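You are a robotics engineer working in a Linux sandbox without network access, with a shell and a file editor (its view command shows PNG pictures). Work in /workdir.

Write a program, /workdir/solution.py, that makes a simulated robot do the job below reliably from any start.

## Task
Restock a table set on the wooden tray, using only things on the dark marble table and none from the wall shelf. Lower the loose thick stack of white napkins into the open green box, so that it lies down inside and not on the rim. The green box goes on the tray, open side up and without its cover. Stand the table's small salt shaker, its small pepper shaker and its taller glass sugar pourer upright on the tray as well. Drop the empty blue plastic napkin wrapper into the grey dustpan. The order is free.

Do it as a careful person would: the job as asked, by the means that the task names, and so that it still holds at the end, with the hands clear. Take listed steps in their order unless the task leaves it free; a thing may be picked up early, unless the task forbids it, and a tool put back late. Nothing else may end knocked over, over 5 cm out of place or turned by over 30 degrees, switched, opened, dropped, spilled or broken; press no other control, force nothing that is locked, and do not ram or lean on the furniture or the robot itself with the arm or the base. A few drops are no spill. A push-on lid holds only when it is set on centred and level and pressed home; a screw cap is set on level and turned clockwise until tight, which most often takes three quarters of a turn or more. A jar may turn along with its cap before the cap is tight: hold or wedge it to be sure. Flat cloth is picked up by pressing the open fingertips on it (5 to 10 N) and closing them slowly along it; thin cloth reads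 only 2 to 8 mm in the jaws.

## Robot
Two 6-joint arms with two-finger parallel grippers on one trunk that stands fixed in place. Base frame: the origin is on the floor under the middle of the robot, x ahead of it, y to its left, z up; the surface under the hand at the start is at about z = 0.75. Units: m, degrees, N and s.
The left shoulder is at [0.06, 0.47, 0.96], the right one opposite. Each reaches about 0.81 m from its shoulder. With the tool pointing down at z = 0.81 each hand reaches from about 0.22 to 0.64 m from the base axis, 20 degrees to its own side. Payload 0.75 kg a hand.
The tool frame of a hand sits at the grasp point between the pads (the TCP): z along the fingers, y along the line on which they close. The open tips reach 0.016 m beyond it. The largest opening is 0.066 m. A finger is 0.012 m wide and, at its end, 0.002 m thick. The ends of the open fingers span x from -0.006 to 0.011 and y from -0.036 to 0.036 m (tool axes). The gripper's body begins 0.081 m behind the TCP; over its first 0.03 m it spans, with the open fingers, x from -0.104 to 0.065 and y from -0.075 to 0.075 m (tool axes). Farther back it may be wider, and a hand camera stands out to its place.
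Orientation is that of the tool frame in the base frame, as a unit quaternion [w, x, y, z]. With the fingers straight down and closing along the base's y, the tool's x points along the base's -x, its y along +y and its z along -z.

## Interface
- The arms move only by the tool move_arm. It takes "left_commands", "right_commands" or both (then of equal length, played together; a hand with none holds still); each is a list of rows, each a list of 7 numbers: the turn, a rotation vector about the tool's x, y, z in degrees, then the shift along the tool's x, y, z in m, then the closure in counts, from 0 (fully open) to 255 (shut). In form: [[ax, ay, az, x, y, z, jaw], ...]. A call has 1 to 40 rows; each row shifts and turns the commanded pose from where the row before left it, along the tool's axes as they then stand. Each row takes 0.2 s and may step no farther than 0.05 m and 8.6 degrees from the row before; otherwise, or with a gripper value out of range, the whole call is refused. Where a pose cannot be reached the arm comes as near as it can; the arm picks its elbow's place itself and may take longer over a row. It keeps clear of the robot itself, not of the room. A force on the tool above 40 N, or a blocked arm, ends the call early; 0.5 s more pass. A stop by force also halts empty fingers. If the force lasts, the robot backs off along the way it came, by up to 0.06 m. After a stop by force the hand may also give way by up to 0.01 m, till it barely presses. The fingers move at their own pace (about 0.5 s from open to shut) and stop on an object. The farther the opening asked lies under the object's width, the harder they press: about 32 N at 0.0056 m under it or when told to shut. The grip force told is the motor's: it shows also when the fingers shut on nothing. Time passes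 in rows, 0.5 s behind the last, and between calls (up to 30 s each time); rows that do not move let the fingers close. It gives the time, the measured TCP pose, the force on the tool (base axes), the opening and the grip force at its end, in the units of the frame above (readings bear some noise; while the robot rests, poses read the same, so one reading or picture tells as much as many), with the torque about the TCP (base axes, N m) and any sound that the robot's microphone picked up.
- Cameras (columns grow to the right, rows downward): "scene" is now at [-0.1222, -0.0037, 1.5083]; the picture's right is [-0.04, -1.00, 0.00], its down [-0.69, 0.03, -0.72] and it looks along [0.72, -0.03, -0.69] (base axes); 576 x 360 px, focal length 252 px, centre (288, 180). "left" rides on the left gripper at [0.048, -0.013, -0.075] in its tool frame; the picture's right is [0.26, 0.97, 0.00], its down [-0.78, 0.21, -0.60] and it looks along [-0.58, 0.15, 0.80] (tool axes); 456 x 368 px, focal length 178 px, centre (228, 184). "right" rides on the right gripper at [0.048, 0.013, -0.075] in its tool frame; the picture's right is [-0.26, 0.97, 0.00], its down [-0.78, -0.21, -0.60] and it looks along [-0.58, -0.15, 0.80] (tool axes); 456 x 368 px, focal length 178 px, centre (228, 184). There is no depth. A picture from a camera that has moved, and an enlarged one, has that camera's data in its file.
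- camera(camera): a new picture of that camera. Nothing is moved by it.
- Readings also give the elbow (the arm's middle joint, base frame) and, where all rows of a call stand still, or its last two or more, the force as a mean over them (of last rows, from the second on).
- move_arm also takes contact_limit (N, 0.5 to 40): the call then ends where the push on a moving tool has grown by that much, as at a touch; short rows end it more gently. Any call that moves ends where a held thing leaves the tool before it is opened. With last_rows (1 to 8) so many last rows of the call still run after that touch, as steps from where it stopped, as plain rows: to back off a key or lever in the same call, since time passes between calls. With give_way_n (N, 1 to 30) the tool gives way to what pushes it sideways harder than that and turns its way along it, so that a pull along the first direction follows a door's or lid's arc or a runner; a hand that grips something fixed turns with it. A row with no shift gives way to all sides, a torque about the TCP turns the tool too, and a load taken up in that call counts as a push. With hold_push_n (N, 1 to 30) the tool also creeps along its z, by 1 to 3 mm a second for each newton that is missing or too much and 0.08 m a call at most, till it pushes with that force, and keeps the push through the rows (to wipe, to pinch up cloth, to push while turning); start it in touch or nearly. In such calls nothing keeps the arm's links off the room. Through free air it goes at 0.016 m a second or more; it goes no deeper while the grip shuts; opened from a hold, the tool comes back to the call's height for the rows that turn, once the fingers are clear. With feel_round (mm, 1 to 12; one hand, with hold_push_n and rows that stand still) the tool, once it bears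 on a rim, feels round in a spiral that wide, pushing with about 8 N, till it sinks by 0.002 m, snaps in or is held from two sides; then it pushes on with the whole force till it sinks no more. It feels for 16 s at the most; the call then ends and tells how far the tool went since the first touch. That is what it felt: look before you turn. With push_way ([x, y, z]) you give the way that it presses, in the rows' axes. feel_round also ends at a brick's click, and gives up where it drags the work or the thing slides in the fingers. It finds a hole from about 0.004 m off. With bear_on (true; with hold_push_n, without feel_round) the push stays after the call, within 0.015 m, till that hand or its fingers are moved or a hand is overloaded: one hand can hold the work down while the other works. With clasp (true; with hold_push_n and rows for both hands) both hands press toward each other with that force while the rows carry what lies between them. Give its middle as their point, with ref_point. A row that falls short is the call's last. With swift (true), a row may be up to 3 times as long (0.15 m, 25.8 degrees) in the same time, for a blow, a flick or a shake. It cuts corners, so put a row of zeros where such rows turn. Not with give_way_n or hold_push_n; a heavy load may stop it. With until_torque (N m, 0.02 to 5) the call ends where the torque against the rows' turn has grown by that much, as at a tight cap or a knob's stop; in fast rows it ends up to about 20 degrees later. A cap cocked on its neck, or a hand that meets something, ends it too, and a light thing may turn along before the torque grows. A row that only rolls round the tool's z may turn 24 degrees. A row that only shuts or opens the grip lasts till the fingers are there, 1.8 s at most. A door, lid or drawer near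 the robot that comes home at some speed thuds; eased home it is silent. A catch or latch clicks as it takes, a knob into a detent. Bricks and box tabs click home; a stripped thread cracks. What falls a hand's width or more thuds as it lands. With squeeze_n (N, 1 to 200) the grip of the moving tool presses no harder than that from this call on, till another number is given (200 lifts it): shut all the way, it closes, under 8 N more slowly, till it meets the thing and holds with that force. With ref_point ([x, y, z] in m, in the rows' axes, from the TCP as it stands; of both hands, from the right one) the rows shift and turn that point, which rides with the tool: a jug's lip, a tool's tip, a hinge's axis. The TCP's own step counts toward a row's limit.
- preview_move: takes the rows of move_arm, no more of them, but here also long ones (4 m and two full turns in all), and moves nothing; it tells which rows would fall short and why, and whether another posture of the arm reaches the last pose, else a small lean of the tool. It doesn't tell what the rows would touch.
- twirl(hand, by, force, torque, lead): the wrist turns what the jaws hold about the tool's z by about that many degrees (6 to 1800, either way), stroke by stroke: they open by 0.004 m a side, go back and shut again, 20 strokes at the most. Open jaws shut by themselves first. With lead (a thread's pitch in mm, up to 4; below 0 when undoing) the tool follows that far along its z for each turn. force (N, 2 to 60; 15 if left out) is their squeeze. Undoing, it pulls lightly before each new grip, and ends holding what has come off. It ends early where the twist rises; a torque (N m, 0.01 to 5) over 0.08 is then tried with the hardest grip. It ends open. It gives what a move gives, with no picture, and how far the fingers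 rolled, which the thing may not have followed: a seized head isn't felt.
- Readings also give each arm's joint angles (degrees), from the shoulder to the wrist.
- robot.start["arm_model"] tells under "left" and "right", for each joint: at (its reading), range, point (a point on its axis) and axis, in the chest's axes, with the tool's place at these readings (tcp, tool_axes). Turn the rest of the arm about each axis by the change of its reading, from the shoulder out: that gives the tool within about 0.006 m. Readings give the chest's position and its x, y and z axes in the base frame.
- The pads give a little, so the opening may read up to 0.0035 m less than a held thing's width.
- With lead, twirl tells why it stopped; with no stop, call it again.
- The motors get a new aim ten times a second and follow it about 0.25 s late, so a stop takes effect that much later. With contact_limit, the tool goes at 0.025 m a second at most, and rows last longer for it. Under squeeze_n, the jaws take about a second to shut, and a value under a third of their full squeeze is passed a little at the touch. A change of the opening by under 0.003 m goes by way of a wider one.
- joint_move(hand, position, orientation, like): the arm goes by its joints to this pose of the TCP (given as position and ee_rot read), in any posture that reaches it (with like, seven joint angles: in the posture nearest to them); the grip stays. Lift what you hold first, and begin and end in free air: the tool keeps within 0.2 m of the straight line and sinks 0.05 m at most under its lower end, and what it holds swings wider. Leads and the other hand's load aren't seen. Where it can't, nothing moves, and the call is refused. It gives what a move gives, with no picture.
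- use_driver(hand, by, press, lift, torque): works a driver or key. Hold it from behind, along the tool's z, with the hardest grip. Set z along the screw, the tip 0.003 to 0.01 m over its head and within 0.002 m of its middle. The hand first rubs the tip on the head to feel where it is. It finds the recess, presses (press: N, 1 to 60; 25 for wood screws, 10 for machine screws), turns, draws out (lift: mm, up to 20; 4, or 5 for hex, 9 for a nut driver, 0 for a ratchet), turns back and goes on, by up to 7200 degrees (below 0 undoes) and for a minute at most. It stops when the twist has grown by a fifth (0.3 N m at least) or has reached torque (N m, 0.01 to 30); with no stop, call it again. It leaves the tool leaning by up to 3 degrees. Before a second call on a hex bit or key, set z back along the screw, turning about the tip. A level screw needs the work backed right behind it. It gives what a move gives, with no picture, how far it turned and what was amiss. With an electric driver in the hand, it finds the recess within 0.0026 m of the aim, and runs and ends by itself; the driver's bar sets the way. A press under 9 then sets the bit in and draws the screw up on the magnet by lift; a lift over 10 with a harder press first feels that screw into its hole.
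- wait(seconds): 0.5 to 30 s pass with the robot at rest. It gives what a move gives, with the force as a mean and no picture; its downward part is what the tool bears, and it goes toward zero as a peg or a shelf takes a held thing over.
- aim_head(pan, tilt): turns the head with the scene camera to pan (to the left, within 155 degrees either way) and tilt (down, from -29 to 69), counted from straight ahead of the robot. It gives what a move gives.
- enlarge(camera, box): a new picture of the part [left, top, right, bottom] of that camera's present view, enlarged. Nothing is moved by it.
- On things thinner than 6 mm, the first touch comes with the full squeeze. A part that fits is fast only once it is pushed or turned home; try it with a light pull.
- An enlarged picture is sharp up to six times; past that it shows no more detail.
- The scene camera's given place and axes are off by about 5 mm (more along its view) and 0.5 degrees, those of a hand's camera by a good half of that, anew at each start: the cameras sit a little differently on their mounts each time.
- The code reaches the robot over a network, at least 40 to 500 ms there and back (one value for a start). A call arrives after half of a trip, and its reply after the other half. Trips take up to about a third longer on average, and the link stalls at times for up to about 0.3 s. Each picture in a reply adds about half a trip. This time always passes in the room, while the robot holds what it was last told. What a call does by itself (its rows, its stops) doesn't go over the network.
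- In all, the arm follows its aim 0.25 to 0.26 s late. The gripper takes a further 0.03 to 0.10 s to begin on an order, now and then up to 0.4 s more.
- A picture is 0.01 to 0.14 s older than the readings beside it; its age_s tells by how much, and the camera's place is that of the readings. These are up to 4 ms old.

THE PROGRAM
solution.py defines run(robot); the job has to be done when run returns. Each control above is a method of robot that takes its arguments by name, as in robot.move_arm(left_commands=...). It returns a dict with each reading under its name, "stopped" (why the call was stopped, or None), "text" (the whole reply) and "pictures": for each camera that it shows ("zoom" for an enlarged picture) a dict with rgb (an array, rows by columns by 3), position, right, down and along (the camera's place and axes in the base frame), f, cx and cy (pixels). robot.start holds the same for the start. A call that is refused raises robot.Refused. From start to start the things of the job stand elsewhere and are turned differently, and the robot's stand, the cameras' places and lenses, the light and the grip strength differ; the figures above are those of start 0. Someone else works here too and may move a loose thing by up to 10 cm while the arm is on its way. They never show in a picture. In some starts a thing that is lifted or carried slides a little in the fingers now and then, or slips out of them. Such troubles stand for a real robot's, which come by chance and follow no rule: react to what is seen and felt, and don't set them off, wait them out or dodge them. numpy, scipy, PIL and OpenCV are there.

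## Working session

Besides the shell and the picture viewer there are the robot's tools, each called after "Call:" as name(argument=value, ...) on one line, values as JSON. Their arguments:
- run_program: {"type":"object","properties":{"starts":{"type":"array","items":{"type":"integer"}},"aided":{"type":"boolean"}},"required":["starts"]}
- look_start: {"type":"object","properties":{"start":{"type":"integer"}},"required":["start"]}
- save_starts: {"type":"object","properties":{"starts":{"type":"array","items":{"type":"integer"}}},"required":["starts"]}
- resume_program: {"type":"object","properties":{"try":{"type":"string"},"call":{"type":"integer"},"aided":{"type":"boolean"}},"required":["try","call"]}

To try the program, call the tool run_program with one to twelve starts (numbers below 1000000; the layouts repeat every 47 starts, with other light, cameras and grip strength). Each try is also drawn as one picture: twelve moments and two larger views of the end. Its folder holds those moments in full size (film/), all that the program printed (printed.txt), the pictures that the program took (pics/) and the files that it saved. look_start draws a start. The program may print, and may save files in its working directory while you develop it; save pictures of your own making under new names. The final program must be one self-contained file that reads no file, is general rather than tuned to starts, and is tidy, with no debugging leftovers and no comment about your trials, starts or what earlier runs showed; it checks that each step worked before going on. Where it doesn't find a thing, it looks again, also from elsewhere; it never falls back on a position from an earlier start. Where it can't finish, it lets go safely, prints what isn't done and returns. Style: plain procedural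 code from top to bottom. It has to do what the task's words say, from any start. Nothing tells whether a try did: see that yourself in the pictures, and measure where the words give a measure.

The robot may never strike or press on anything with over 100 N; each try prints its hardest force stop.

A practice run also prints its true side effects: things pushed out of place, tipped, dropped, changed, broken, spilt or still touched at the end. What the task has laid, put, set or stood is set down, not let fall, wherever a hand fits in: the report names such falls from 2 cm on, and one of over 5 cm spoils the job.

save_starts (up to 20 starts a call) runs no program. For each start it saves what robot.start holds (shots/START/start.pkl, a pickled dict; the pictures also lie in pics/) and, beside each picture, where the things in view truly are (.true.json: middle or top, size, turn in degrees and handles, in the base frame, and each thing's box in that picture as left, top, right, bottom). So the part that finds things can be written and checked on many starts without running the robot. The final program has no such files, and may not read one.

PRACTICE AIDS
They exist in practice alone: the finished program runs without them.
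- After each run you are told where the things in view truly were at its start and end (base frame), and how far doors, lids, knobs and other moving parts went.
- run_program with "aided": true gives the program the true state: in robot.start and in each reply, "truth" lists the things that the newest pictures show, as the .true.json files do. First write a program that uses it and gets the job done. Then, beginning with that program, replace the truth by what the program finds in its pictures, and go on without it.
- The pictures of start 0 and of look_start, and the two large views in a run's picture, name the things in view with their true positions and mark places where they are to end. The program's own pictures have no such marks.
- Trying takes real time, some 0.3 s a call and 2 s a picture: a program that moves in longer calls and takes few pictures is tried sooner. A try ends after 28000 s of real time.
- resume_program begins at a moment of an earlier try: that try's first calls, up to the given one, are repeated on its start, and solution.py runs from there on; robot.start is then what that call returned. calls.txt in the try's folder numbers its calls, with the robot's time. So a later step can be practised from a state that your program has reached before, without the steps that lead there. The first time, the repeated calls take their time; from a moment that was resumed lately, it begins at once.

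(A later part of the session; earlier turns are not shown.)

```bash
cd /workdir; cat dev/core.py
```

```text
from itertools import combinations, product

import cv2
import numpy as np
from scipy.ndimage import map_coordinates
from scipy.optimize import least_squares, minimize
from scipy.spatial.transform import Rotation

# ---------------------------------------------------------------- robot data
TABLE = 0.75
SIDE = {"left": 1, "right": -1}
MIRROR = np.diag([1.0, -1.0, 1.0])
UP = np.array([0.0, 0.0, 1.0])
SHOULDER = np.array([0.06, -0.47, 0.96])
UPPER_ARM, FOREARM, HAND, ELBOW_BEND = 0.3059, 0.30, 0.1997, np.radians(11.31)
TOOL_AHEAD = np.array([[0.0, 0, 1], [0, 1, 0], [-1, 0, 0]])
TOOL_DOWN = np.diag([-1.0, 1.0, -1.0])
FRICTION_LAG = np.radians([0.18, 0.78, 0.5, 0.15, 0.3, 0.18])
FULL_OPENING = 0.066
DECK_SHADOW = 0.224
CAMERA_AT = np.array([0.0481, -0.0128, -0.0745])
CAMERA_AXES = Rotation.from_matrix([[0.2562, 0.9666, 0.0], [-0.7756, 0.2054, -0.5968],
                                    [-0.5768, 0.1531, 0.8024]]).as_matrix()
FINGER_EDGES = np.array([[[0.0161, 0.0504, -0.02], [0.0101, 0.0372, 0.01]],
                         [[-0.0020, 0.0328, 0.0066], [-0.0153, 0.0366, -0.03]]])
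# Spread of: joint zeros, sag per N m, the map's place, axes and scale, the tool's place and axes.
ERROR_SPREAD = np.r_[np.radians([2, 2, 2, 3, 2, 2.5, 0.15, 0.3, 0.6, 0.6]), 0.008, 0.008, 0.003,
                     np.radians([0.4, 0.4, 0.7]), [0.007] * 3, [0.0012] * 3, np.radians([0.4] * 3)]
LOCAL_SPREAD = np.r_[[0.001] * 3, np.radians([0.15] * 3)]
MAP_STEP, MAP_CORNER, MAP_SHAPE = 0.0015, np.array([0.08, -0.80]), (600, 1040)

state = {}
arms = {}
things = {}


# ------------------------------------------------------------------ geometry
def rot_x(a):
    return np.array([[1, 0, 0], [0, np.cos(a), -np.sin(a)], [0, np.sin(a), np.cos(a)]])


def rot_y(a):
    return np.array([[np.cos(a), 0, np.sin(a)], [0, 1, 0], [-np.sin(a), 0, np.cos(a)]])


def rot_z(a):
    return np.array([[np.cos(a), -np.sin(a), 0], [np.sin(a), np.cos(a), 0], [0, 0, 1]])


def from_vector(v):
    return Rotation.from_rotvec(v).as_matrix()


def to_vector(R):
    return Rotation.from_matrix(R).as_rotvec()


def heading(yaw):
    return np.array([np.cos(yaw), np.sin(yaw), 0.0])


def wrap(angle, period=2 * np.pi):
    return (angle + period / 2) % period - period / 2


def pointing(yaw, lean=0.0):
    """Tool axes with the fingers down, leaning toward the heading `yaw` and closing across it."""
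    return rot_z(yaw) @ rot_y(-lean) @ TOOL_DOWN


def forward(hand, q):
    """Tool pose, joint axes and joint places for six joint angles."""
    waist = rot_z(q[0])
    fore = waist @ rot_y(q[1] + q[2] - np.pi / 2)
    rolled = fore @ rot_x(q[3])
    R = rolled @ rot_y(q[4]) @ rot_x(q[5]) @ TOOL_AHEAD
    elbow = SHOULDER + waist @ rot_y(q[1] + ELBOW_BEND) @ UP * UPPER_ARM
    wrist = elbow + fore[:, 0] * FOREARM
    p = wrist + R[:, 2] * HAND
    axes = np.array([UP, waist[:, 1], waist[:, 1], fore[:, 0], rolled[:, 1], R[:, 2]])
    places = np.array([SHOULDER, SHOULDER, elbow, wrist, wrist, wrist])
    if hand == "left":
        return MIRROR @ p, MIRROR @ R @ MIRROR, -axes @ MIRROR, places @ MIRROR
    return p, R, axes, places


def inverse(hand, p, R):
    """Joint angles, elbow up, that come nearest to a tool pose."""
    if hand == "left":
        p, R = MIRROR @ p, MIRROR @ R @ MIRROR
    w = p - HAND * R[:, 2] - SHOULDER
    d = np.linalg.norm(w)
    a = np.arccos(np.clip((UPPER_ARM**2 + d * d - FOREARM**2) / (2 * UPPER_ARM * d), -1, 1))
    b = np.arccos(np.clip((UPPER_ARM**2 + FOREARM**2 - d * d) / (2 * UPPER_ARM * FOREARM), -1, 1))
    q = [np.arctan2(w[1], w[0]), np.arctan2(np.hypot(w[0], w[1]), w[2]) - a - ELBOW_BEND, np.pi - b + ELBOW_BEND]
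    M = (rot_z(q[0]) @ rot_y(q[1] + q[2] - np.pi / 2)).T @ R @ TOOL_AHEAD.T
    return np.array(q + [np.arctan2(M[1, 0], -M[2, 0]), np.arccos(np.clip(M[0, 0], -1, 1)),
                         np.arctan2(M[0, 1], M[0, 2])])


# ------------------------------------------------- where the hands truly are
def error_basis(hand, q):
    """How each entry of ERROR_SPREAD shifts and turns the tool in this posture."""
    p, R, axes, places = forward(hand, q)
    J = np.vstack([np.cross(axes, p - places).T, axes.T])
    middles = np.array([places[1] + places[2], places[2] + places[4], places[4] + p]) / 2
    weights = np.array([8.0, 7.0, 9.0])
    torque = [np.cross(UP, middles[k:] - places[j]) @ axes[j] @ weights[k:]
              for j, k in ((1, 0), (2, 1), (3, 2), (4, 2))]
    zero = np.zeros((3, 3))
    lever = p - [0.4, 0, TABLE]
    on_map = np.block([[np.eye(3), np.cross(np.eye(3), lever * UP).T + np.outer(np.cross(UP, lever), UP), np.diag(lever)],
                       [zero, np.eye(3), zero]])
    return np.hstack([J, J[:, 1:5] * torque, on_map, np.block([[R, zero], [zero, R]])]) * ERROR_SPREAD


def error_kernel(q, basis, sightings):
    return np.hstack([basis @ other.T + np.diag(LOCAL_SPREAD**2) * np.exp(-np.sum((q - at) ** 2 * [8, 8, 8, 2, 2, 1]))
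                      for at, other, _, _ in sightings])


def learn_error(hand, q, error, spread):
    """Add a measured gap between the read and the true tool pose to the arm's error model."""
    arm = arms[hand]
    seen = arm["sightings"] = arm["sightings"][-39:] + [(q, error_basis(hand, q), error, spread)]
    K = np.vstack([error_kernel(at, basis, seen) for at, basis, _, _ in seen])
    K += np.diag(np.concatenate([s[3] for s in seen]) ** 2)
    arm["weights"] = np.linalg.solve(K, np.concatenate([s[2] for s in seen]))


def pose_error(hand, q):
    arm = arms[hand]
    if not arm["sightings"]:
        return np.zeros(6)
    return error_kernel(q, error_basis(hand, q), arm["sightings"]) @ arm["weights"]


def pose_at(hand, q):
    p, R = forward(hand, q)[:2]
    error = pose_error(hand, q)
    return p + error[:3], from_vector(error[3:]) @ R


def tool_pose(hand):
    return pose_at(hand, arms[hand]["q"])


def joints_for(hand, p, R):
    q = inverse(hand, p, R)
    for _ in range(3):
        error = pose_error(hand, q)
        q = inverse(hand, p - error[:3], from_vector(-error[3:]) @ R)
    return q


# -------------------------------------------------------------------- moving
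def note(reply):
    """Keep the readings of a reply."""
    devnote(reply)  # DEV
    for hand, arm in arms.items():
        w, x, y, z = reply[hand + "_ee_rot"]
        arm["q"] = inverse(hand, np.array(reply[hand + "_position"]), Rotation.from_quat([x, y, z, w]).as_matrix())
        arm["force"] = np.array(reply.get(hand + "_mean force", reply[hand + "_contact_force"]))
        arm["opening"] = reply[hand + "_opening"]
        arm["grip"] = reply[hand + "_grasp_force"]  # DEV
        arm["turned over"] = reply[hand + "_joint angles"][5] < 0
    return reply["stopped"]


def jaw_counts(opening):
    return int(np.clip(round(255 * (1 - opening / FULL_OPENING)), 0, 255))


def rows_between(a, b, jaw):
    """Rows that take the commanded pose from a to b within the limits of a row."""
    turn = to_vector(a[1].T @ b[1])
    n = int(max(np.linalg.norm(b[0] - a[0]) / 0.049, np.degrees(np.linalg.norm(turn)) / 8.5)) + 1
    return [np.degrees(turn / n).tolist() + ((a[1] @ from_vector(turn * i / n)).T @ (b[0] - a[0]) / n).tolist() + [jaw]
            for i in range(n)]


def follow(hand, poses, opening=None, **options):
    """Go through a list of true tool poses, leading each joint by its friction. Returns why it stopped, if it did."""
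    arm = arms[hand]
    path = [joints_for(hand, p, R) for p, R in poses]
    goal = arm["jaw"] if opening is None else jaw_counts(opening)
    jaws = np.interp(np.arange(len(path)), [-1, min(len(path) - 1, 7)], [arm["jaw"], goal]).round().astype(int).tolist()
    for first in range(0, len(path), 18):
        last, lag, rows = arm["q"], arm["lag"], []
        commanded = forward(hand, last + lag)
        for q, jaw in zip(path[first:first + 18], jaws[first:]):
            lag = np.clip(lag + 4 * (q - last), -FRICTION_LAG, FRICTION_LAG)
            aim = forward(hand, q + lag)
            rows += rows_between(commanded, aim, jaw)
            commanded, last, arm["jaw"] = aim, q, jaw
        before = arm["q"]
        stopped = note(state["robot"].move_arm(**{hand + "_commands": rows[:40]}, **options))
        if stopped:
            arm["lag"] = np.zeros(6)
            devmove(hand, *poses[-1], stopped)  # DEV
            return stopped
        slack = np.where(np.abs(arm["q"] - before) > FRICTION_LAG, 0, last - arm["q"])
        arm["lag"] = np.clip(lag + slack, -FRICTION_LAG, FRICTION_LAG)
    devmove(hand, *poses[-1], None)  # DEV
    p, R = tool_pose(hand)
    astray = np.linalg.norm(p - poses[-1][0]) > 0.04 or np.linalg.norm(to_vector(R @ poses[-1][1].T)) > 0.25
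    astray and log("STOP fell short")  # DEV
    return "fell short" if astray else None


def bearing(hand, p):
    """The heading from a shoulder to a point."""
    return np.arctan2(p[1] + SIDE[hand] * SHOULDER[1], p[0] - SHOULDER[0])


def twist(hand, p, R):
    """How far the hand is rolled from facing away from its shoulder."""
    M = rot_z(-bearing(hand, p)) @ R @ TOOL_DOWN
    return np.arctan2(M[1, 0] - M[0, 1], M[0, 0] + M[1, 1])


def line(hand, start, end, step, bow=0.0, pace=0):
    """Tool poses from one to another, straight or bowed to the left, turning evenly, early (1) or late (-1)."""
    first, last = (rot_z(-bearing(hand, p)) @ R for p, R in (start, end))
    turn = to_vector(last @ first.T)
    if abs(twist(hand, *start) - twist(hand, *end)) > np.pi:
        turn *= 1 - 2 * np.pi / np.linalg.norm(turn)
    angle = max(np.linalg.norm(turn), np.linalg.norm(to_vector(end[1] @ start[1].T))) * (1 + abs(pace))
    way = end[0] - start[0]
    n = int(max(np.linalg.norm(way) * np.hypot(1, 3 * bow) / step, angle / min(4 * step, 0.11))) + 1
    shares = np.arange(1, n + 1) / n
    arch = np.sin(np.pi * shares) / np.pi
    places = start[0] + np.outer(shares, way) + np.outer(np.pi * bow * arch, np.cross(UP, way))
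    return [(p, rot_z(bearing(hand, p)) @ from_vector(turn * s) @ first) for s, p in zip(shares + pace * arch, places)]


def move(hand, p, R=None, step=0.03, within=None, opening=None, **options):
    """Go straight to a true tool pose, and correct until the tool is `within` that distance of it."""
    p = np.asarray(p, float)
    R = tool_pose(hand)[1] if R is None else R
    gap = np.inf
    for _ in range(5):
        stopped = follow(hand, line(hand, tool_pose(hand), (p, R), step), opening, **options)
        at, axes = tool_pose(hand)
        before, gap = gap, max(np.linalg.norm(at - p), np.linalg.norm(to_vector(axes @ R.T)) / 10)
        if stopped or within is None or gap < within or gap > max(0.7 * before, 0.008):
            break
    return stopped


def shift(hand, by, **options):
    return move(hand, tool_pose(hand)[0] + by, **options)


def set_jaws(hand, opening, rows=2, **options):
    """Change the opening, evenly over some rows, with the arm standing still."""
    arm = arms[hand]
    counts = np.linspace(arm["jaw"], jaw_counts(opening), rows + 1)[1:]
    arm["jaw"] = jaw_counts(opening)
    commands = [[0, 0, 0, 0, 0, 0, int(c)] for c in [*counts, arm["jaw"], arm["jaw"]]]
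    stopped = note(state["robot"].move_arm(**{hand + "_commands": commands}, **options))
    devmove(hand, None, None, stopped)  # DEV
    return stopped


# ------------------------------------------------------------------- cameras
def camera_axes(view):
    return np.array([view["right"], view["down"], view["along"]], float)


def placed(view, position, axes):
    return dict(view, position=position, right=axes[0], down=axes[1], along=axes[2])


def nudged(view, by):
    return placed(view, view["position"] + by[:3], camera_axes(view) @ from_vector(by[3:]).T)


def project(view, points):
    d = (np.asarray(points, float) - view["position"]) @ camera_axes(view).T
    return np.array([view["cx"], view["cy"]]) + view["f"] * d[..., :2] / np.maximum(d[..., 2:], 1e-3)


def cast(view, pixels, z):
    """Where the rays through some pixels meet the level z."""
    flat = (np.asarray(pixels, float) - [view["cx"], view["cy"]]) / view["f"]
    rays = np.concatenate([flat, np.ones_like(flat[..., :1])], -1) @ camera_axes(view)
    return view["position"] + rays * ((z - view["position"][2]) / rays[..., 2])[..., None]


def sample(image, pixels):
    return map_coordinates(image, [pixels[..., 1] - 0.5, pixels[..., 0] - 0.5], order=1, mode="nearest")


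def picture(camera):
    return devnote(state["robot"].camera(camera=camera))["pictures"][camera]


def enlarged(box):
    """A sharp picture of a part of the head camera's view."""
    return devnote(state["robot"].enlarge(camera="scene", box=[int(b) for b in box]))["pictures"]["zoom"]


def from_head(view):
    """A head-camera picture with the camera's height put right and the robot's own deck marked as hidden."""
    view = dict(view, position=np.array(view["position"]) - UP * state.get("head error", 0))
    height, width = view["rgb"].shape[:2]
    row = project(view, [DECK_SHADOW, 0, TABLE])[1]
    return dict(view, hidden=np.broadcast_to(np.arange(height)[:, None] > row, (height, width)))


def table_view():
    """A sharp head-camera picture of the work area, put together from six enlarged ones."""
    wide = picture("scene")
    state["wide"] = wide
    height, width = wide["rgb"].shape[:2]
    corners = project(wide, [[x, y, TABLE] for x in (0.17, 0.88) for y in (-0.6, 0.68)])
    left, bottom = max(corners[:, 0].min(), 0), min(corners[:, 1].max(), height)
    w = int(np.ceil((min(corners[:, 0].max(), width) - left) / 24)) * 8
    h = w * 5 // 8
    left, top = min(int(left), width - 3 * w), max(int(bottom) - 2 * h, 0)
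    tiles = [[enlarged([left + i * w, top + j * h, left + (i + 1) * w, top + (j + 1) * h]) for i in range(3)] for j in range(2)]
    return dict(tiles[0][0], rgb=np.vstack([np.hstack([tile["rgb"] for tile in row]) for row in tiles]))


def close_view(point, radius=0.13):
    """An enlarged head-camera picture around a point."""
    wide = state["wide"]
    height, width = wide["rgb"].shape[:2]
    h = max(30, int(radius * wide["f"] / np.linalg.norm(point - wide["position"]) / 5) * 5)
    w = h * 8 // 5
    u, v = np.clip(project(wide, point), [w, h], [width - w, height - h]).astype(int)
    return from_head(enlarged([u - w, v - h, u + w, v + h]))


def map_points(cells, z=TABLE):
    xy = MAP_CORNER + MAP_STEP * np.asarray(cells, float)
    return np.concatenate([xy, np.full_like(xy[..., :1], z)], -1)


def top_down(view, image, z=TABLE):
    """A picture redrawn on the table's map, as if all in it lay at the level z."""
    pixels = project(view, map_points(np.moveaxis(np.indices(MAP_SHAPE), 0, -1), z))
    pixels = np.clip(pixels - 0.5, -9, 9999).astype(np.float32)
    return cv2.remap(image, pixels[..., 0], pixels[..., 1], cv2.INTER_LINEAR)


def marble_pattern(view, hidden=None, reach=2.0):
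    """The fine pattern of the bare table top on the map, where it could be seen, and its usual colour."""
    rgb = view["rgb"].astype(np.float32)
    flat = top_down(view, rgb if hidden is None else rgb * ~hidden[..., None])
    smooth = cv2.GaussianBlur(flat, (0, 0), 2)
    grey = smooth.mean(2)
    depth = (map_points(np.moveaxis(np.indices(MAP_SHAPE), 0, -1)) - view["position"]) @ view["along"]
    bare = (grey > 8) & (depth < reach)
    sure = bare & state.get("bare", np.ptp(smooth, axis=2) < 0.3 * grey)
    usual = np.median(smooth[sure], axis=0) if sure.any() else np.full(3, 80.0)
    ratio = smooth / usual
    bare &= (ratio.min(2) > 0.5) & (ratio.max(2) < 1.8) & (np.ptp(ratio, axis=2) < 0.2 * ratio.mean(2))
    bare = cv2.erode(bare.astype(np.float32), np.ones((7, 7)))

    def blur(values, sigma):
        return cv2.GaussianBlur(values * bare, (0, 0), sigma) / (cv2.GaussianBlur(bare, (0, 0), sigma) + 1e-4)

    level = np.log(flat.mean(2) + 5)
    fine = (blur(level, 1.1) - blur(level, 5)) * bare
    return np.clip(fine / (np.sqrt(blur(fine**2, 10)) + 0.006), -2.5, 2.5), bare, usual


def match_marble(view, hidden, search):
    """Correct a hand camera's pose so that the marble it sees matches the head camera's map."""
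    for radius, half in ((search, 22), (6, 16), (3, 16)):
        pattern, bare, _ = marble_pattern(view, hidden, 0.45)
        cover = cv2.blur(bare, (2 * half, 2 * half))
        m = half + radius
        seen, mapped = [], []
        for i, j in np.argwhere(cover[m:-m:12, m:-m:12] > 0.6) * 12 + m:
            score = cv2.matchTemplate(state["marble"][i - m:i + m, j - m:j + m],
                                      pattern[i - half:i + half, j - half:j + half], cv2.TM_CCORR)
            a, b = np.unravel_index(score.argmax(), score.shape)
            if score[a, b] > 0.6 * half**2 * cover[i, j] and 0 < min(a, b) and max(a, b) < 2 * radius:
                peak = [(s[2] - s[0]) / (2 * (2 * s[1] - s[0] - s[2]) + 1e-9)
                        for s in (score[a - 1:a + 2, b], score[a, b - 1:b + 2])]
                seen.append([i - 0.5, j - 0.5])
                mapped.append(np.add(seen[-1], peak) + [a - radius, b - radius])
        if len(seen) < 25:
            return None
        seen, mapped = np.array(seen), np.array(mapped)
        agree = cv2.findHomography(seen, mapped, cv2.RANSAC, 2.0 if radius == search else 1.0, maxIters=5000)[1]
        if agree is None or agree.sum() < 20:
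            return None
        agree = agree.ravel() > 0
        pixels, points = project(view, map_points(seen[agree])), map_points(mapped[agree])
        fit = least_squares(lambda x: np.r_[(cast(nudged(view, x), pixels, TABLE) - points)[:, :2].ravel() / 0.001,
                                            x[:3] / 0.02, x[3:] / 0.07], np.zeros(6), loss="soft_l1")
        view = nudged(view, fit.x)
    if agree.sum() < max(35, 0.45 * len(agree)):
        return None
    return dict(view, spread=2 * np.sqrt(np.diag(np.linalg.inv(fit.jac.T @ fit.jac))))


def nominal_mount(hand):
    """A hand camera's place and axes in the tool frame."""
    if hand == "left":
        return CAMERA_AT, CAMERA_AXES
    return MIRROR @ CAMERA_AT, np.diag([-1.0, 1, 1]) @ CAMERA_AXES @ MIRROR


def find_mount(hand, views):
    """Find how the camera sits on the hand from the outline of the open fingers."""
    camera = placed(views[0], *nominal_mount(hand))
    greys = [view["rgb"].mean(2) for view in views]
    edges = np.concatenate([FINGER_EDGES, FINGER_EDGES @ MIRROR])
    middles = np.repeat([[0.004, 0.04, -0.01], [0.004, -0.04, -0.01]], 2, axis=0)
    points = edges[:, :1] + (edges[:, 1:] - edges[:, :1]) * np.linspace(0, 1, 25)[:, None]
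    along = np.diff(project(camera, edges), axis=1)[:, 0]
    out = along[:, ::-1] * [1, -1] / np.linalg.norm(along, axis=1, keepdims=True)
    out *= np.sign(np.sum((project(camera, edges.mean(1)) - project(camera, middles)) * out, 1, keepdims=True))

    def contrast(offsets, width):
        pixels = project(camera, points - offsets[..., None, None, :])
        steps = [1 - (sample(g, pixels - width * out[:, None]) + 5) / (sample(g, pixels + width * out[:, None]) + 5)
                 for g in greys]
        return np.clip(steps, -0.1, 0.55).mean(axis=(0, -1, -2))

    grid = np.stack(np.meshgrid(*[np.arange(-0.009, 0.0091, 0.001)] * 3), -1).reshape(-1, 3)
    best = grid[contrast(grid, 1.5).argmax()]
    simplex = best + np.r_[np.zeros((1, 3)), 0.0005 * np.eye(3)]
    best = minimize(lambda x: -contrast(x, 0.8), best, method="Nelder-Mead",
                    options={"initial_simplex": simplex, "xatol": 2e-5}).x
    arms[hand]["camera_at"] = camera["position"] + best
    log("mount", hand, best * 1000, contrast(best, 0.8))  # DEV


def finger_mask(hand, view):
    """The part of a hand camera's picture that the fingers may cover."""
    camera = placed(view, arms[hand]["camera_at"], nominal_mount(hand)[1])
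    outline = np.array([[x, y, z] for xs, ys, z in (((-0.003, 0.011), (-0.001, 0.003), 0.017),
                                                    ((-0.020, 0.018), (0.002, 0.024), -0.035),
                                                    ((-0.022, 0.029), (0.002, 0.028), -0.052))
                        for x in xs for y in ys]) + [0, arms[hand]["opening"] / 2, 0]
    mask = np.zeros(view["rgb"].shape[:2], np.uint8)
    for finger in (outline, outline @ MIRROR):
        pixels = np.clip(project(camera, finger), -3000, 3000).astype(np.int32)
        cv2.fillConvexPoly(mask, cv2.convexHull(pixels), 1)
    return cv2.dilate(mask, np.ones((5, 5))) > 0


def locate(hand, view):
    """Give a hand camera's picture its true pose, and learn from it where the hand is."""
    arm = arms[hand]
    at, axes = nominal_mount(hand)
    R = Rotation.from_matrix(camera_axes(view).T @ axes).as_matrix()
    p = view["position"] - R @ at
    q = inverse(hand, p, R)
    hidden = finger_mask(hand, view)

    def on_tool():
        true_p, true_R = pose_at(hand, q)
        return placed(view, true_p + true_R @ arm["camera_at"], axes @ true_R.T)

    found = match_marble(on_tool(), hidden, 14 if len(arm["sightings"]) > 1 else 36)
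    if found is not None:
        true_R = camera_axes(found).T @ axes
        error = np.r_[found["position"] - true_R @ arm["camera_at"] - p, to_vector(true_R @ R.T)]
        surprise = error - pose_error(hand, q)
        log("locate", hand, "surprise", (surprise[:3] * 1000).round(1), np.degrees(surprise[3:]).round(1), "sd", (found["spread"][:3] * 1000).round(1))  # DEV
        if len(arm["sightings"]) < 3 or np.linalg.norm(surprise[:3]) < 0.012:
            learn_error(hand, q, error, np.hypot(found["spread"], LOCAL_SPREAD * 0.4))
    else:  # DEV
        log("locate", hand, "no match")  # DEV
    return dict(on_tool(), hidden=hidden, table=marble_pattern(on_tool(), hidden, 0.6)[2])


def hand_view(hand):
    return locate(hand, picture(hand))


def begin(robot):
    state.clear()
    things.clear()
    state.update({"robot": robot, "set down": set()})
    for hand in SIDE:
        arms[hand] = {"jaw": 0, "lag": np.zeros(6), "sightings": [], "camera_at": nominal_mount(hand)[0], "load": NOTHING}
    note(robot.start)
```

```bash
cd /workdir; cat dev/see.py
```

```text
# ------------------------------------------------------------ finding things
def cuboid(length, width, low, high, ahead=0.0):
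    return np.array([[ahead + x * length / 2, y * width / 2, z] for x in (-1, 1) for y in (-1, 1) for z in (low, high)])


def ramp(values, low, high):
    return np.clip((values - low) / (high - low), 0, 1)


# Each thing's corners about the middle of its foot, the turn after which it looks the same, and how much of its
# outline has to be seen.
BLOCKS = {
    "stack": (cuboid(0.103, 0.103, 0, 0.034), np.pi / 2, 0.55),
    "box": (cuboid(0.116, 0.116, 0, 0.06), np.pi / 2, 0.45),
    "cover": (cuboid(0.11, 0.11, 0, 0.006), np.pi / 2, 0.5),
    "cream box": (np.r_[cuboid(0.119, 0.119, 0, 0.005), cuboid(0.116, 0.116, 0, 0.065)], np.pi / 2, 0.45),
    "tray": (np.r_[cuboid(0.26, 0.36, 0, 0.042), cuboid(0.08, 0.36, 0, 0.062)], np.pi, 0.5),
    "dustpan": (np.r_[cuboid(0.002, 0.245, 0, 0.004, 0.087), cuboid(0.05, 0.237, 0, 0.05, -0.058)], 2 * np.pi, 0.35),
}
# Radius and height of a jar's rings: its crown, the top and foot of its cap's band, the shoulder and foot of its glass,
# and the top and foot of its filling.
SHAKER = np.array([[10, 86], [16.3, 80], [16.3, 67], [17.5, 55], [21, 2], [16.5, 50], [16.5, 6]]) / 1000
POURER = np.array([[14, 133], [27, 124.5], [27, 112.5], [29.5, 95], [33.5, 2], [27.5, 82], [27.5, 6]]) / 1000
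JARS = {"pourer": POURER, "salt": SHAKER, "pepper": SHAKER}
FALLEN = np.radians(93)
FINDABLE = ("tray", "dustpan", "stack", "box", "cream box", "wrapper", *JARS)
TINTS = {
    "stack": lambda r, g, b: ramp(np.minimum(r, b), 1.3, 2.1) * ramp(g / r, 1.16, 1.06),
    "box": lambda r, g, b: ramp(g / r, 1.06, 1.2) * ramp(g / b, 0.92, 1.0),
    "cream box": lambda r, g, b: ramp(r, 1.15, 1.5) * ramp(r / b, 0.97, 1.04) * ramp(r / g, 1.3, 1.2),
    "tray": lambda r, g, b: ramp(r / b, 1.2, 1.8),
    "dustpan": lambda r, g, b: ramp(b / r, 1.03, 1.09) * ramp(b / r, 1.4, 1.25) * ramp(g, 0.7, 1.0) * ramp(g, 2.7, 2.3),
    "wrapper": lambda r, g, b: ramp(b / r, 1.3, 1.7),
    "not wood": lambda r, g, b: ramp(g / r, 0.85, 1.05),
    "yellow": lambda r, g, b: ramp(r / b, 1.3, 1.6) * ramp(r, 1.15, 1.45) * ramp(r / g, 1.0, 1.1),
}


def colours(view):
    """A picture's red, green and blue as multiples of the marble's."""
    if "colours" not in view:
        smooth = cv2.GaussianBlur(view["rgb"].astype(np.float32), (0, 0), 0.8)
        view["colours"] = np.moveaxis((smooth + 4) / (view.get("table", state["table colour"]) + 4), -1, 0).astype(np.float32)
    return view["colours"]


def tint(view, name):
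    """How much each pixel has the colour of a thing, from 0 to 1."""
    if name not in view:
        view[name] = TINTS[name](*colours(view))
    return view[name]


def in_sight(view, pixels):
    height, width = view["rgb"].shape[:2]
    inside = np.all((pixels > 1) & (pixels < [width - 1, height - 1]), -1)
    if "hidden" in view:
        u, v = np.moveaxis(np.where(inside[..., None], pixels, 0).astype(int), -1, 0)
        inside &= ~view["hidden"][v, u]
    return inside


def outline(view, corners, p, R, count=90):
    """Points of a convex thing that lie on its outline in a picture, and the outward directions there."""
    pixels = project(view, p + corners @ R.T)
    ring = cv2.convexHull(pixels.astype(np.float32), returnPoints=False)[:, 0]
    a, b = ring, np.roll(ring, -1)
    ends = np.r_[0, np.cumsum(np.linalg.norm(corners[b] - corners[a], axis=1))]
    s = (np.arange(count) + 0.5) / count * ends[-1]
    k = np.searchsorted(ends, s) - 1
    points = corners[a[k]] + (corners[b[k]] - corners[a[k]]) * ((s - ends[k]) / np.diff(ends)[k])[:, None]
    along = pixels[b[k]] - pixels[a[k]]
    return points, along[:, ::-1] * [1, -1] / np.linalg.norm(along, axis=1, keepdims=True)


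def fit_outline(looks, corners, p, R, spread, reach):
    """Move a thing, within about `spread` (shift, turn), till its outline meets the edges in some tinted pictures.

    Colours bleed a little beyond an edge; by how much is fitted as well. Returns the thing's place, its axes and
    the share of its outline that lies on an edge."""
    def posed(x):
        return p + x[:3] * spread[:3], from_vector(x[3:6] * spread[3:]) @ R

    def gaps(x):
        at, axes = posed(x)
        return np.concatenate([np.sum((project(view, at + points @ axes.T) - edge) * way, 1)
                               for view, points, edge, way in matches]) + x[6] * 0.0005

    x = np.zeros(7)
    for search in (reach, reach * 0.6, reach * 0.3, 0.006, 0.005):
        at, axes = posed(x)
        matches, visible = [], 0
        for view, image in looks:
            points, out = outline(view, corners, at, axes)
            scale = view["f"] / np.linalg.norm(at + points @ axes.T - view["position"], axis=1, keepdims=True)
            pixels = project(view, at + points @ axes.T)
            probes = pixels[:, None] + (np.linspace(-1.3, 1.3, 53) * search * scale)[..., None] * out[:, None]
            sums = np.cumsum(sample(image, probes), 1)
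            steps = (2 * sums[:, 6:-6] - sums[:, :-12] - sums[:, 12:]) / 6
            seen = in_sight(view, probes)
            steps *= seen[:, :-12] & seen[:, 6:-6] & seen[:, 12:]
            best = (steps * (1 - 0.3 * np.linspace(-1, 1, 41) ** 2)).argmax(1)
            good = steps[np.arange(len(best)), best] > 0.3
            edge = (probes[np.arange(len(best)), best + 6] + probes[np.arange(len(best)), best + 7]) / 2
            matches.append((view, points[good], edge[good], (out / scale)[good]))
            visible += max(in_sight(view, pixels).sum(), len(best) / 2)
        x = least_squares(lambda x: np.r_[np.arctan(gaps(x) / (search / 3)), x], x, max_nfev=15).x
    return *posed(x), np.sum(np.abs(gaps(x)) < 0.0025) / visible


def blobs(view, image, z, width):
    """The patches of a tinted picture that are at least so wide on the map, each as its points at the level z."""
    flat = (cv2.blur(top_down(view, image, z), (3, 3)) > 0.5).astype(np.uint8)
    disc = cv2.getStructuringElement(cv2.MORPH_ELLIPSE, (int(width / MAP_STEP) | 1,) * 2)
    count, labels = cv2.connectedComponents(cv2.morphologyEx(flat, cv2.MORPH_OPEN, disc))
    return [map_points(np.argwhere(labels == k), z) for k in range(1, count)]


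def yaw_of(R):
    return np.arctan2(R[1, 0], R[0, 0])


def fit_block(view, name, p, yaw, spread=(0.1, 0.1, 0.001, 0, 0, 1), reach=0.03):
    """Fit a thing that stands at the level of p to a picture."""
    corners, period, _ = BLOCKS[name]
    colour = {"cover": "box", "box": "not wood" if p[2] > TABLE + 0.005 else "box"}.get(name, name)
    at, R, score = fit_outline([(view, tint(view, colour))], corners, p, rot_z(yaw), np.array(spread), reach)
    return {"p": cast(view, project(view, at), p[2]), "yaw": wrap(yaw_of(R), period), "score": score, "lift": at[2] - p[2]}


def fit_patch(view, name, patch):
    """The best fit of a thing to a patch of its colour."""
    corners, period, _ = BLOCKS[name]
    p = np.r_[cast(view, project(view, patch.mean(0)), TABLE + corners[:, 2].max() / 2)[:2], TABLE]
    fits = [fit_block(view, name, floor_under(p) if name == "box" else p, yaw) for yaw in np.arange(0, period - 0.01, np.pi / 6)]
    best = max(fits, key=lambda fit: fit["score"])
    return fit_block(view, name, best["p"], best["yaw"], reach=0.012)


def find_block(view, name):
    """The stack, a box, the tray or the dustpan as it stands, or None. Where it was last seen is tried first."""
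    corners, _, needed = BLOCKS[name]
    best, last = None, things.get(name)
    if last:
        fit = fit_block(view, name, last["p"], last["yaw"], (0.003, 0.003, 0.001, 0, 0, 0.05), 0.012)
        if fit["score"] > needed:
            best, needed = fit, fit["score"] + 0.15
    area = np.prod(np.ptp(corners, axis=0)[:2])
    for patch in blobs(view, tint(view, name), TABLE + corners[:, 2].max() / 2, 0.02) if needed < 1 else []:
        if 0.15 < len(patch) * MAP_STEP**2 / area < 2.6 and (not last or np.linalg.norm(patch.mean(0) - last["p"]) < 0.2):
            fit = fit_patch(view, name, patch)
            if fit["score"] > needed and (name != "box" or fit["score"] > fit_patch(view, "cover", patch)["score"]):
                best, needed = fit, fit["score"]
    return best


def find_wrapper(view):
    """The middle of the wrapper, and the heading from its blue end to its yellow-edged mouth, or None."""
    level = TABLE + 0.014
    patches = blobs(view, tint(view, "wrapper"), level, 0.012)
    if not patches:
        return None
    largest = max(patches, key=len).mean(0)
    blue = np.concatenate([patch for patch in patches if np.linalg.norm(patch.mean(0) - largest) < 0.13])
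    if len(blue) * MAP_STEP**2 < 0.004:
        return None
    m = cv2.moments(cv2.convexHull(blue[:, :2].astype(np.float32)))
    middle = np.array([m["m10"] / m["m00"], m["m01"] / m["m00"], TABLE])
    yaw = np.arctan2(2 * m["mu11"], m["mu20"] - m["mu02"]) / 2 + np.pi / 2
    yellow = map_points(np.argwhere(top_down(view, tint(view, "yellow"), level) > 0.5))
    ahead, aside, _ = ((yellow[distances(yellow, ("wrapper", "dustpan")) > 0.04] - middle) @ rot_z(yaw)).T
    if np.sign(ahead[(np.abs(aside) < 0.08) & (np.abs(np.abs(ahead) - 0.085) < 0.045)]).sum() < 0:
        yaw -= np.pi
    return {"p": middle + 0.037 * heading(yaw), "yaw": yaw, "score": 1}


def edge_field(view, blur):
    """Each pixel's edge as a complex number: twice the angle of its normal, and from 0 to 1 how clear it is."""
    if ("edges", blur) not in view:
        slopes = np.array([cv2.Sobel(c, -1, 1, 0) + 1j * cv2.Sobel(c, -1, 0, 1) for c in np.log(colours(view))]) / 8
        square = (slopes**2).mean(0)
        parts = cv2.GaussianBlur(np.dstack([square.real, square.imag, (np.abs(slopes) ** 2).mean(0)]), (0, 0), blur)
        view["edges", blur] = (parts[..., 0] + 1j * parts[..., 1]) / (parts[..., 2] + 0.0004)
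    return view["edges", blur]


def shades(view, points):
    """The logarithms of a picture's colours where some points show in it, and 0 where they don't."""
    pixels = project(view, points)
    return np.log([sample(channel, pixels) for channel in colours(view)]) * in_sight(view, pixels)


def wrong_colours(view, name, filling, cap, fallen):
    """How much the colours at some points of a jar's filling and cap speak against its being there."""
    light, by_head = shades(view, filling), "table" not in view
    if not fallen:
        off = light[1] + 0.25 * by_head * (light[1] != 0) if name == "pepper" else -light[1]
        return (0.4 if by_head else 0.1) * ramp(off.mean(1), 0.1, 0.35)
    if name == "pepper":
        right = ramp(light[1], 0.7, 0.5) * (ramp(np.abs(light[0] - light[2] - 0.16), 0.16, 0.1) if by_head else 1)
    else:
        right = ramp(light.min(0), 0.2, 0.5)
    if not by_head:
        return 0.3 * (1 - right.mean(1))
    changes = [np.abs(shades(view, part) - shades(state["first view"], part)).max(0) for part in (filling, cap)]
    return 0.3 * (1 - (right * ramp(changes[0], 0.06, 0.15)).mean(1)) + 0.2 * ramp(changes[1].max(1), 0.3, 0.1)


def jar_score(view, name, middles, yaw, tilt, blur):
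    """How well a jar over each of some places, tipped so far toward `yaw`, explains a picture: about 0.7 if it is there."""
    rings, axis = JARS[name], heading(yaw) * np.sin(tilt) + UP * np.cos(tilt)
    feet = middles + np.sin(tilt) * (UP * rings[4, 0] - heading(yaw) * rings[0, 1] / 2)
    height = ((view["position"] - feet) @ axis)[:, None]
    toward = view["position"] - feet - height * axis
    distance = np.linalg.norm(toward, axis=1, keepdims=True)
    frames = np.stack([toward / distance, np.cross(axis, toward / distance), np.broadcast_to(axis, feet.shape)], 1)

    near = np.radians(np.linspace(-70, 70, 6))
    arcs = [(ring, a) for ring in rings[1:] for a in near] \
        + [(rings[k], np.pi + 1.15 * a) for k, count in ((0, 6), (1, 12)) for a in np.linspace(near[0], near[-1], count)]
    walls = [(rings[k] + (rings[k + 1] - rings[k]) * (i + 0.5) / count, side)
             for k, count in ((1, 3), (3, 6), (5, 6)) for i in range(count) for side in (1, -1)]
    radius, z = np.array([ring for ring, _ in arcs + walls]).T
    on_wall = np.arange(len(z)) >= len(arcs)
    angle = np.array([a for _, a in arcs + walls]) * np.where(on_wall, np.arccos(np.minimum(radius / distance, 1)), 1)
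    x, y = radius * np.cos(angle), radius * np.sin(angle)
    points = feet[:, None] + np.stack([x, y, z + 0 * x], -1) @ frames
    pixels = project(view, points)
    along = np.where(on_wall[:, None], 0.02 * UP, np.stack([-y, x, 0 * x], -1))
    way = (project(view, points + 0.05 * along @ frames) - pixels) @ [1, 1j] + 1e-9
    share = (rings[1, 1] - z) / (height - z)
    behind_cap = (z <= rings[3, 1]) & (height > rings[1, 1]) \
        & (np.hypot(x + share * (distance - x), y - share * y) < rings[1, 0] - 0.001)
    seen = in_sight(view, pixels) & ~behind_cap
    u, v = np.moveaxis(np.where(seen[..., None], pixels, 0).astype(int), -1, 0)
    fit = -(edge_field(view, blur)[v, u] * np.conj(way) / way).real * seen

    filling = feet[:, None] + np.array([rings[5] * [1, k] for k in (0.25, 0.5, 0.75)]) @ frames[:, ::2]
    cap = feet[:, None] + np.linspace(rings[1], rings[2], 3) @ frames[:, ::2]
    return fit.sum(1) / np.maximum(seen.sum(1), 0.7 * len(z)) - wrong_colours(view, name, filling, cap, tilt)


def find_jar(view, name, tilt):
    """A shaker or the pourer, upright or fallen, or None. Near where it was last seen, if it was."""
    def grid(low, high, step):
        xy = np.mgrid[low[0]:high[0]:step, low[1]:high[1]:step].reshape(2, -1).T
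        return floor_under(np.c_[xy, np.zeros(len(xy))])

    last, reach = (things[name]["p"], 0.03 if tilt else 0.13) if name in things else (UP * TABLE, 1)
    places = grid(np.maximum(last - reach, [0.16, -0.7, 0]), np.minimum(last + reach, [0.8, 0.4, 0]), 0.006 if tilt else 0.004)
    places = places[in_sight(view, project(view, places + UP * (0.02 if tilt else JARS[name][1, 1])))
                    & (distances(places + UP * 0.03, (name, "wrapper")) > (0.012 if tilt else 0.005))]
    if not len(places):
        return None
    yaws, turns = (np.radians(np.arange(0, 360, 10)), np.radians(np.arange(-8, 9, 2))) if tilt else ([0.0], [0.0])
    if tilt and name in things:
        yaws = things[name]["yaw"] + yaws[:5] - yaws[2]
    parts = np.array_split(places, len(places) // 2000 + 1)
    scores = np.array([np.concatenate([jar_score(view, name, part, yaw, tilt, 3 if tilt else 2) for part in parts]) for yaw in yaws])
    found = []
    for _ in range(6 if tilt else 4):
        i, k = np.unravel_index(scores.argmax(), scores.shape)
        scores[np.ix_(np.abs(wrap(np.subtract(yaws, yaws[i]))) < 0.5, np.linalg.norm(places - places[k], axis=1) < 0.015)] = -1
        fine = grid(places[k] - 0.007, places[k] + 0.007, 0.0008)
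        for yaw in np.add(turns, yaws[i]):
            close = jar_score(view, name, fine, yaw, tilt, 1) - 0.06 * ramp(np.linalg.norm(fine - last, axis=1), 0.012, 0.02)
            found.append({"p": fine[close.argmax()], "yaw": yaw, "tilt": tilt, "score": close.max()})
    best = max(found, key=lambda f: f["score"])
    log("   jar score", name, round(tilt), round(best["score"], 2))  # DEV
    needed = (0.25 if tilt else 0.43) if "table" not in view or tilt and name in things else 0.46
    return best if best["score"] > needed else None


def overhang(view):
    """How far the napkins seem to reach beyond the box's walls: 0 or less if they lie down, None if it is empty."""
    box = things["box"]
    for patch in blobs(view, tint(view, "stack"), box["p"][2] + 0.037, 0.01):
        out = np.abs((patch - box["p"]) @ rot_z(box["yaw"]))[:, :2].max(1)
        if np.sum(out < 0.05) * MAP_STEP**2 > 0.002:
            return np.percentile(out, 99) - 0.058
    return None
```

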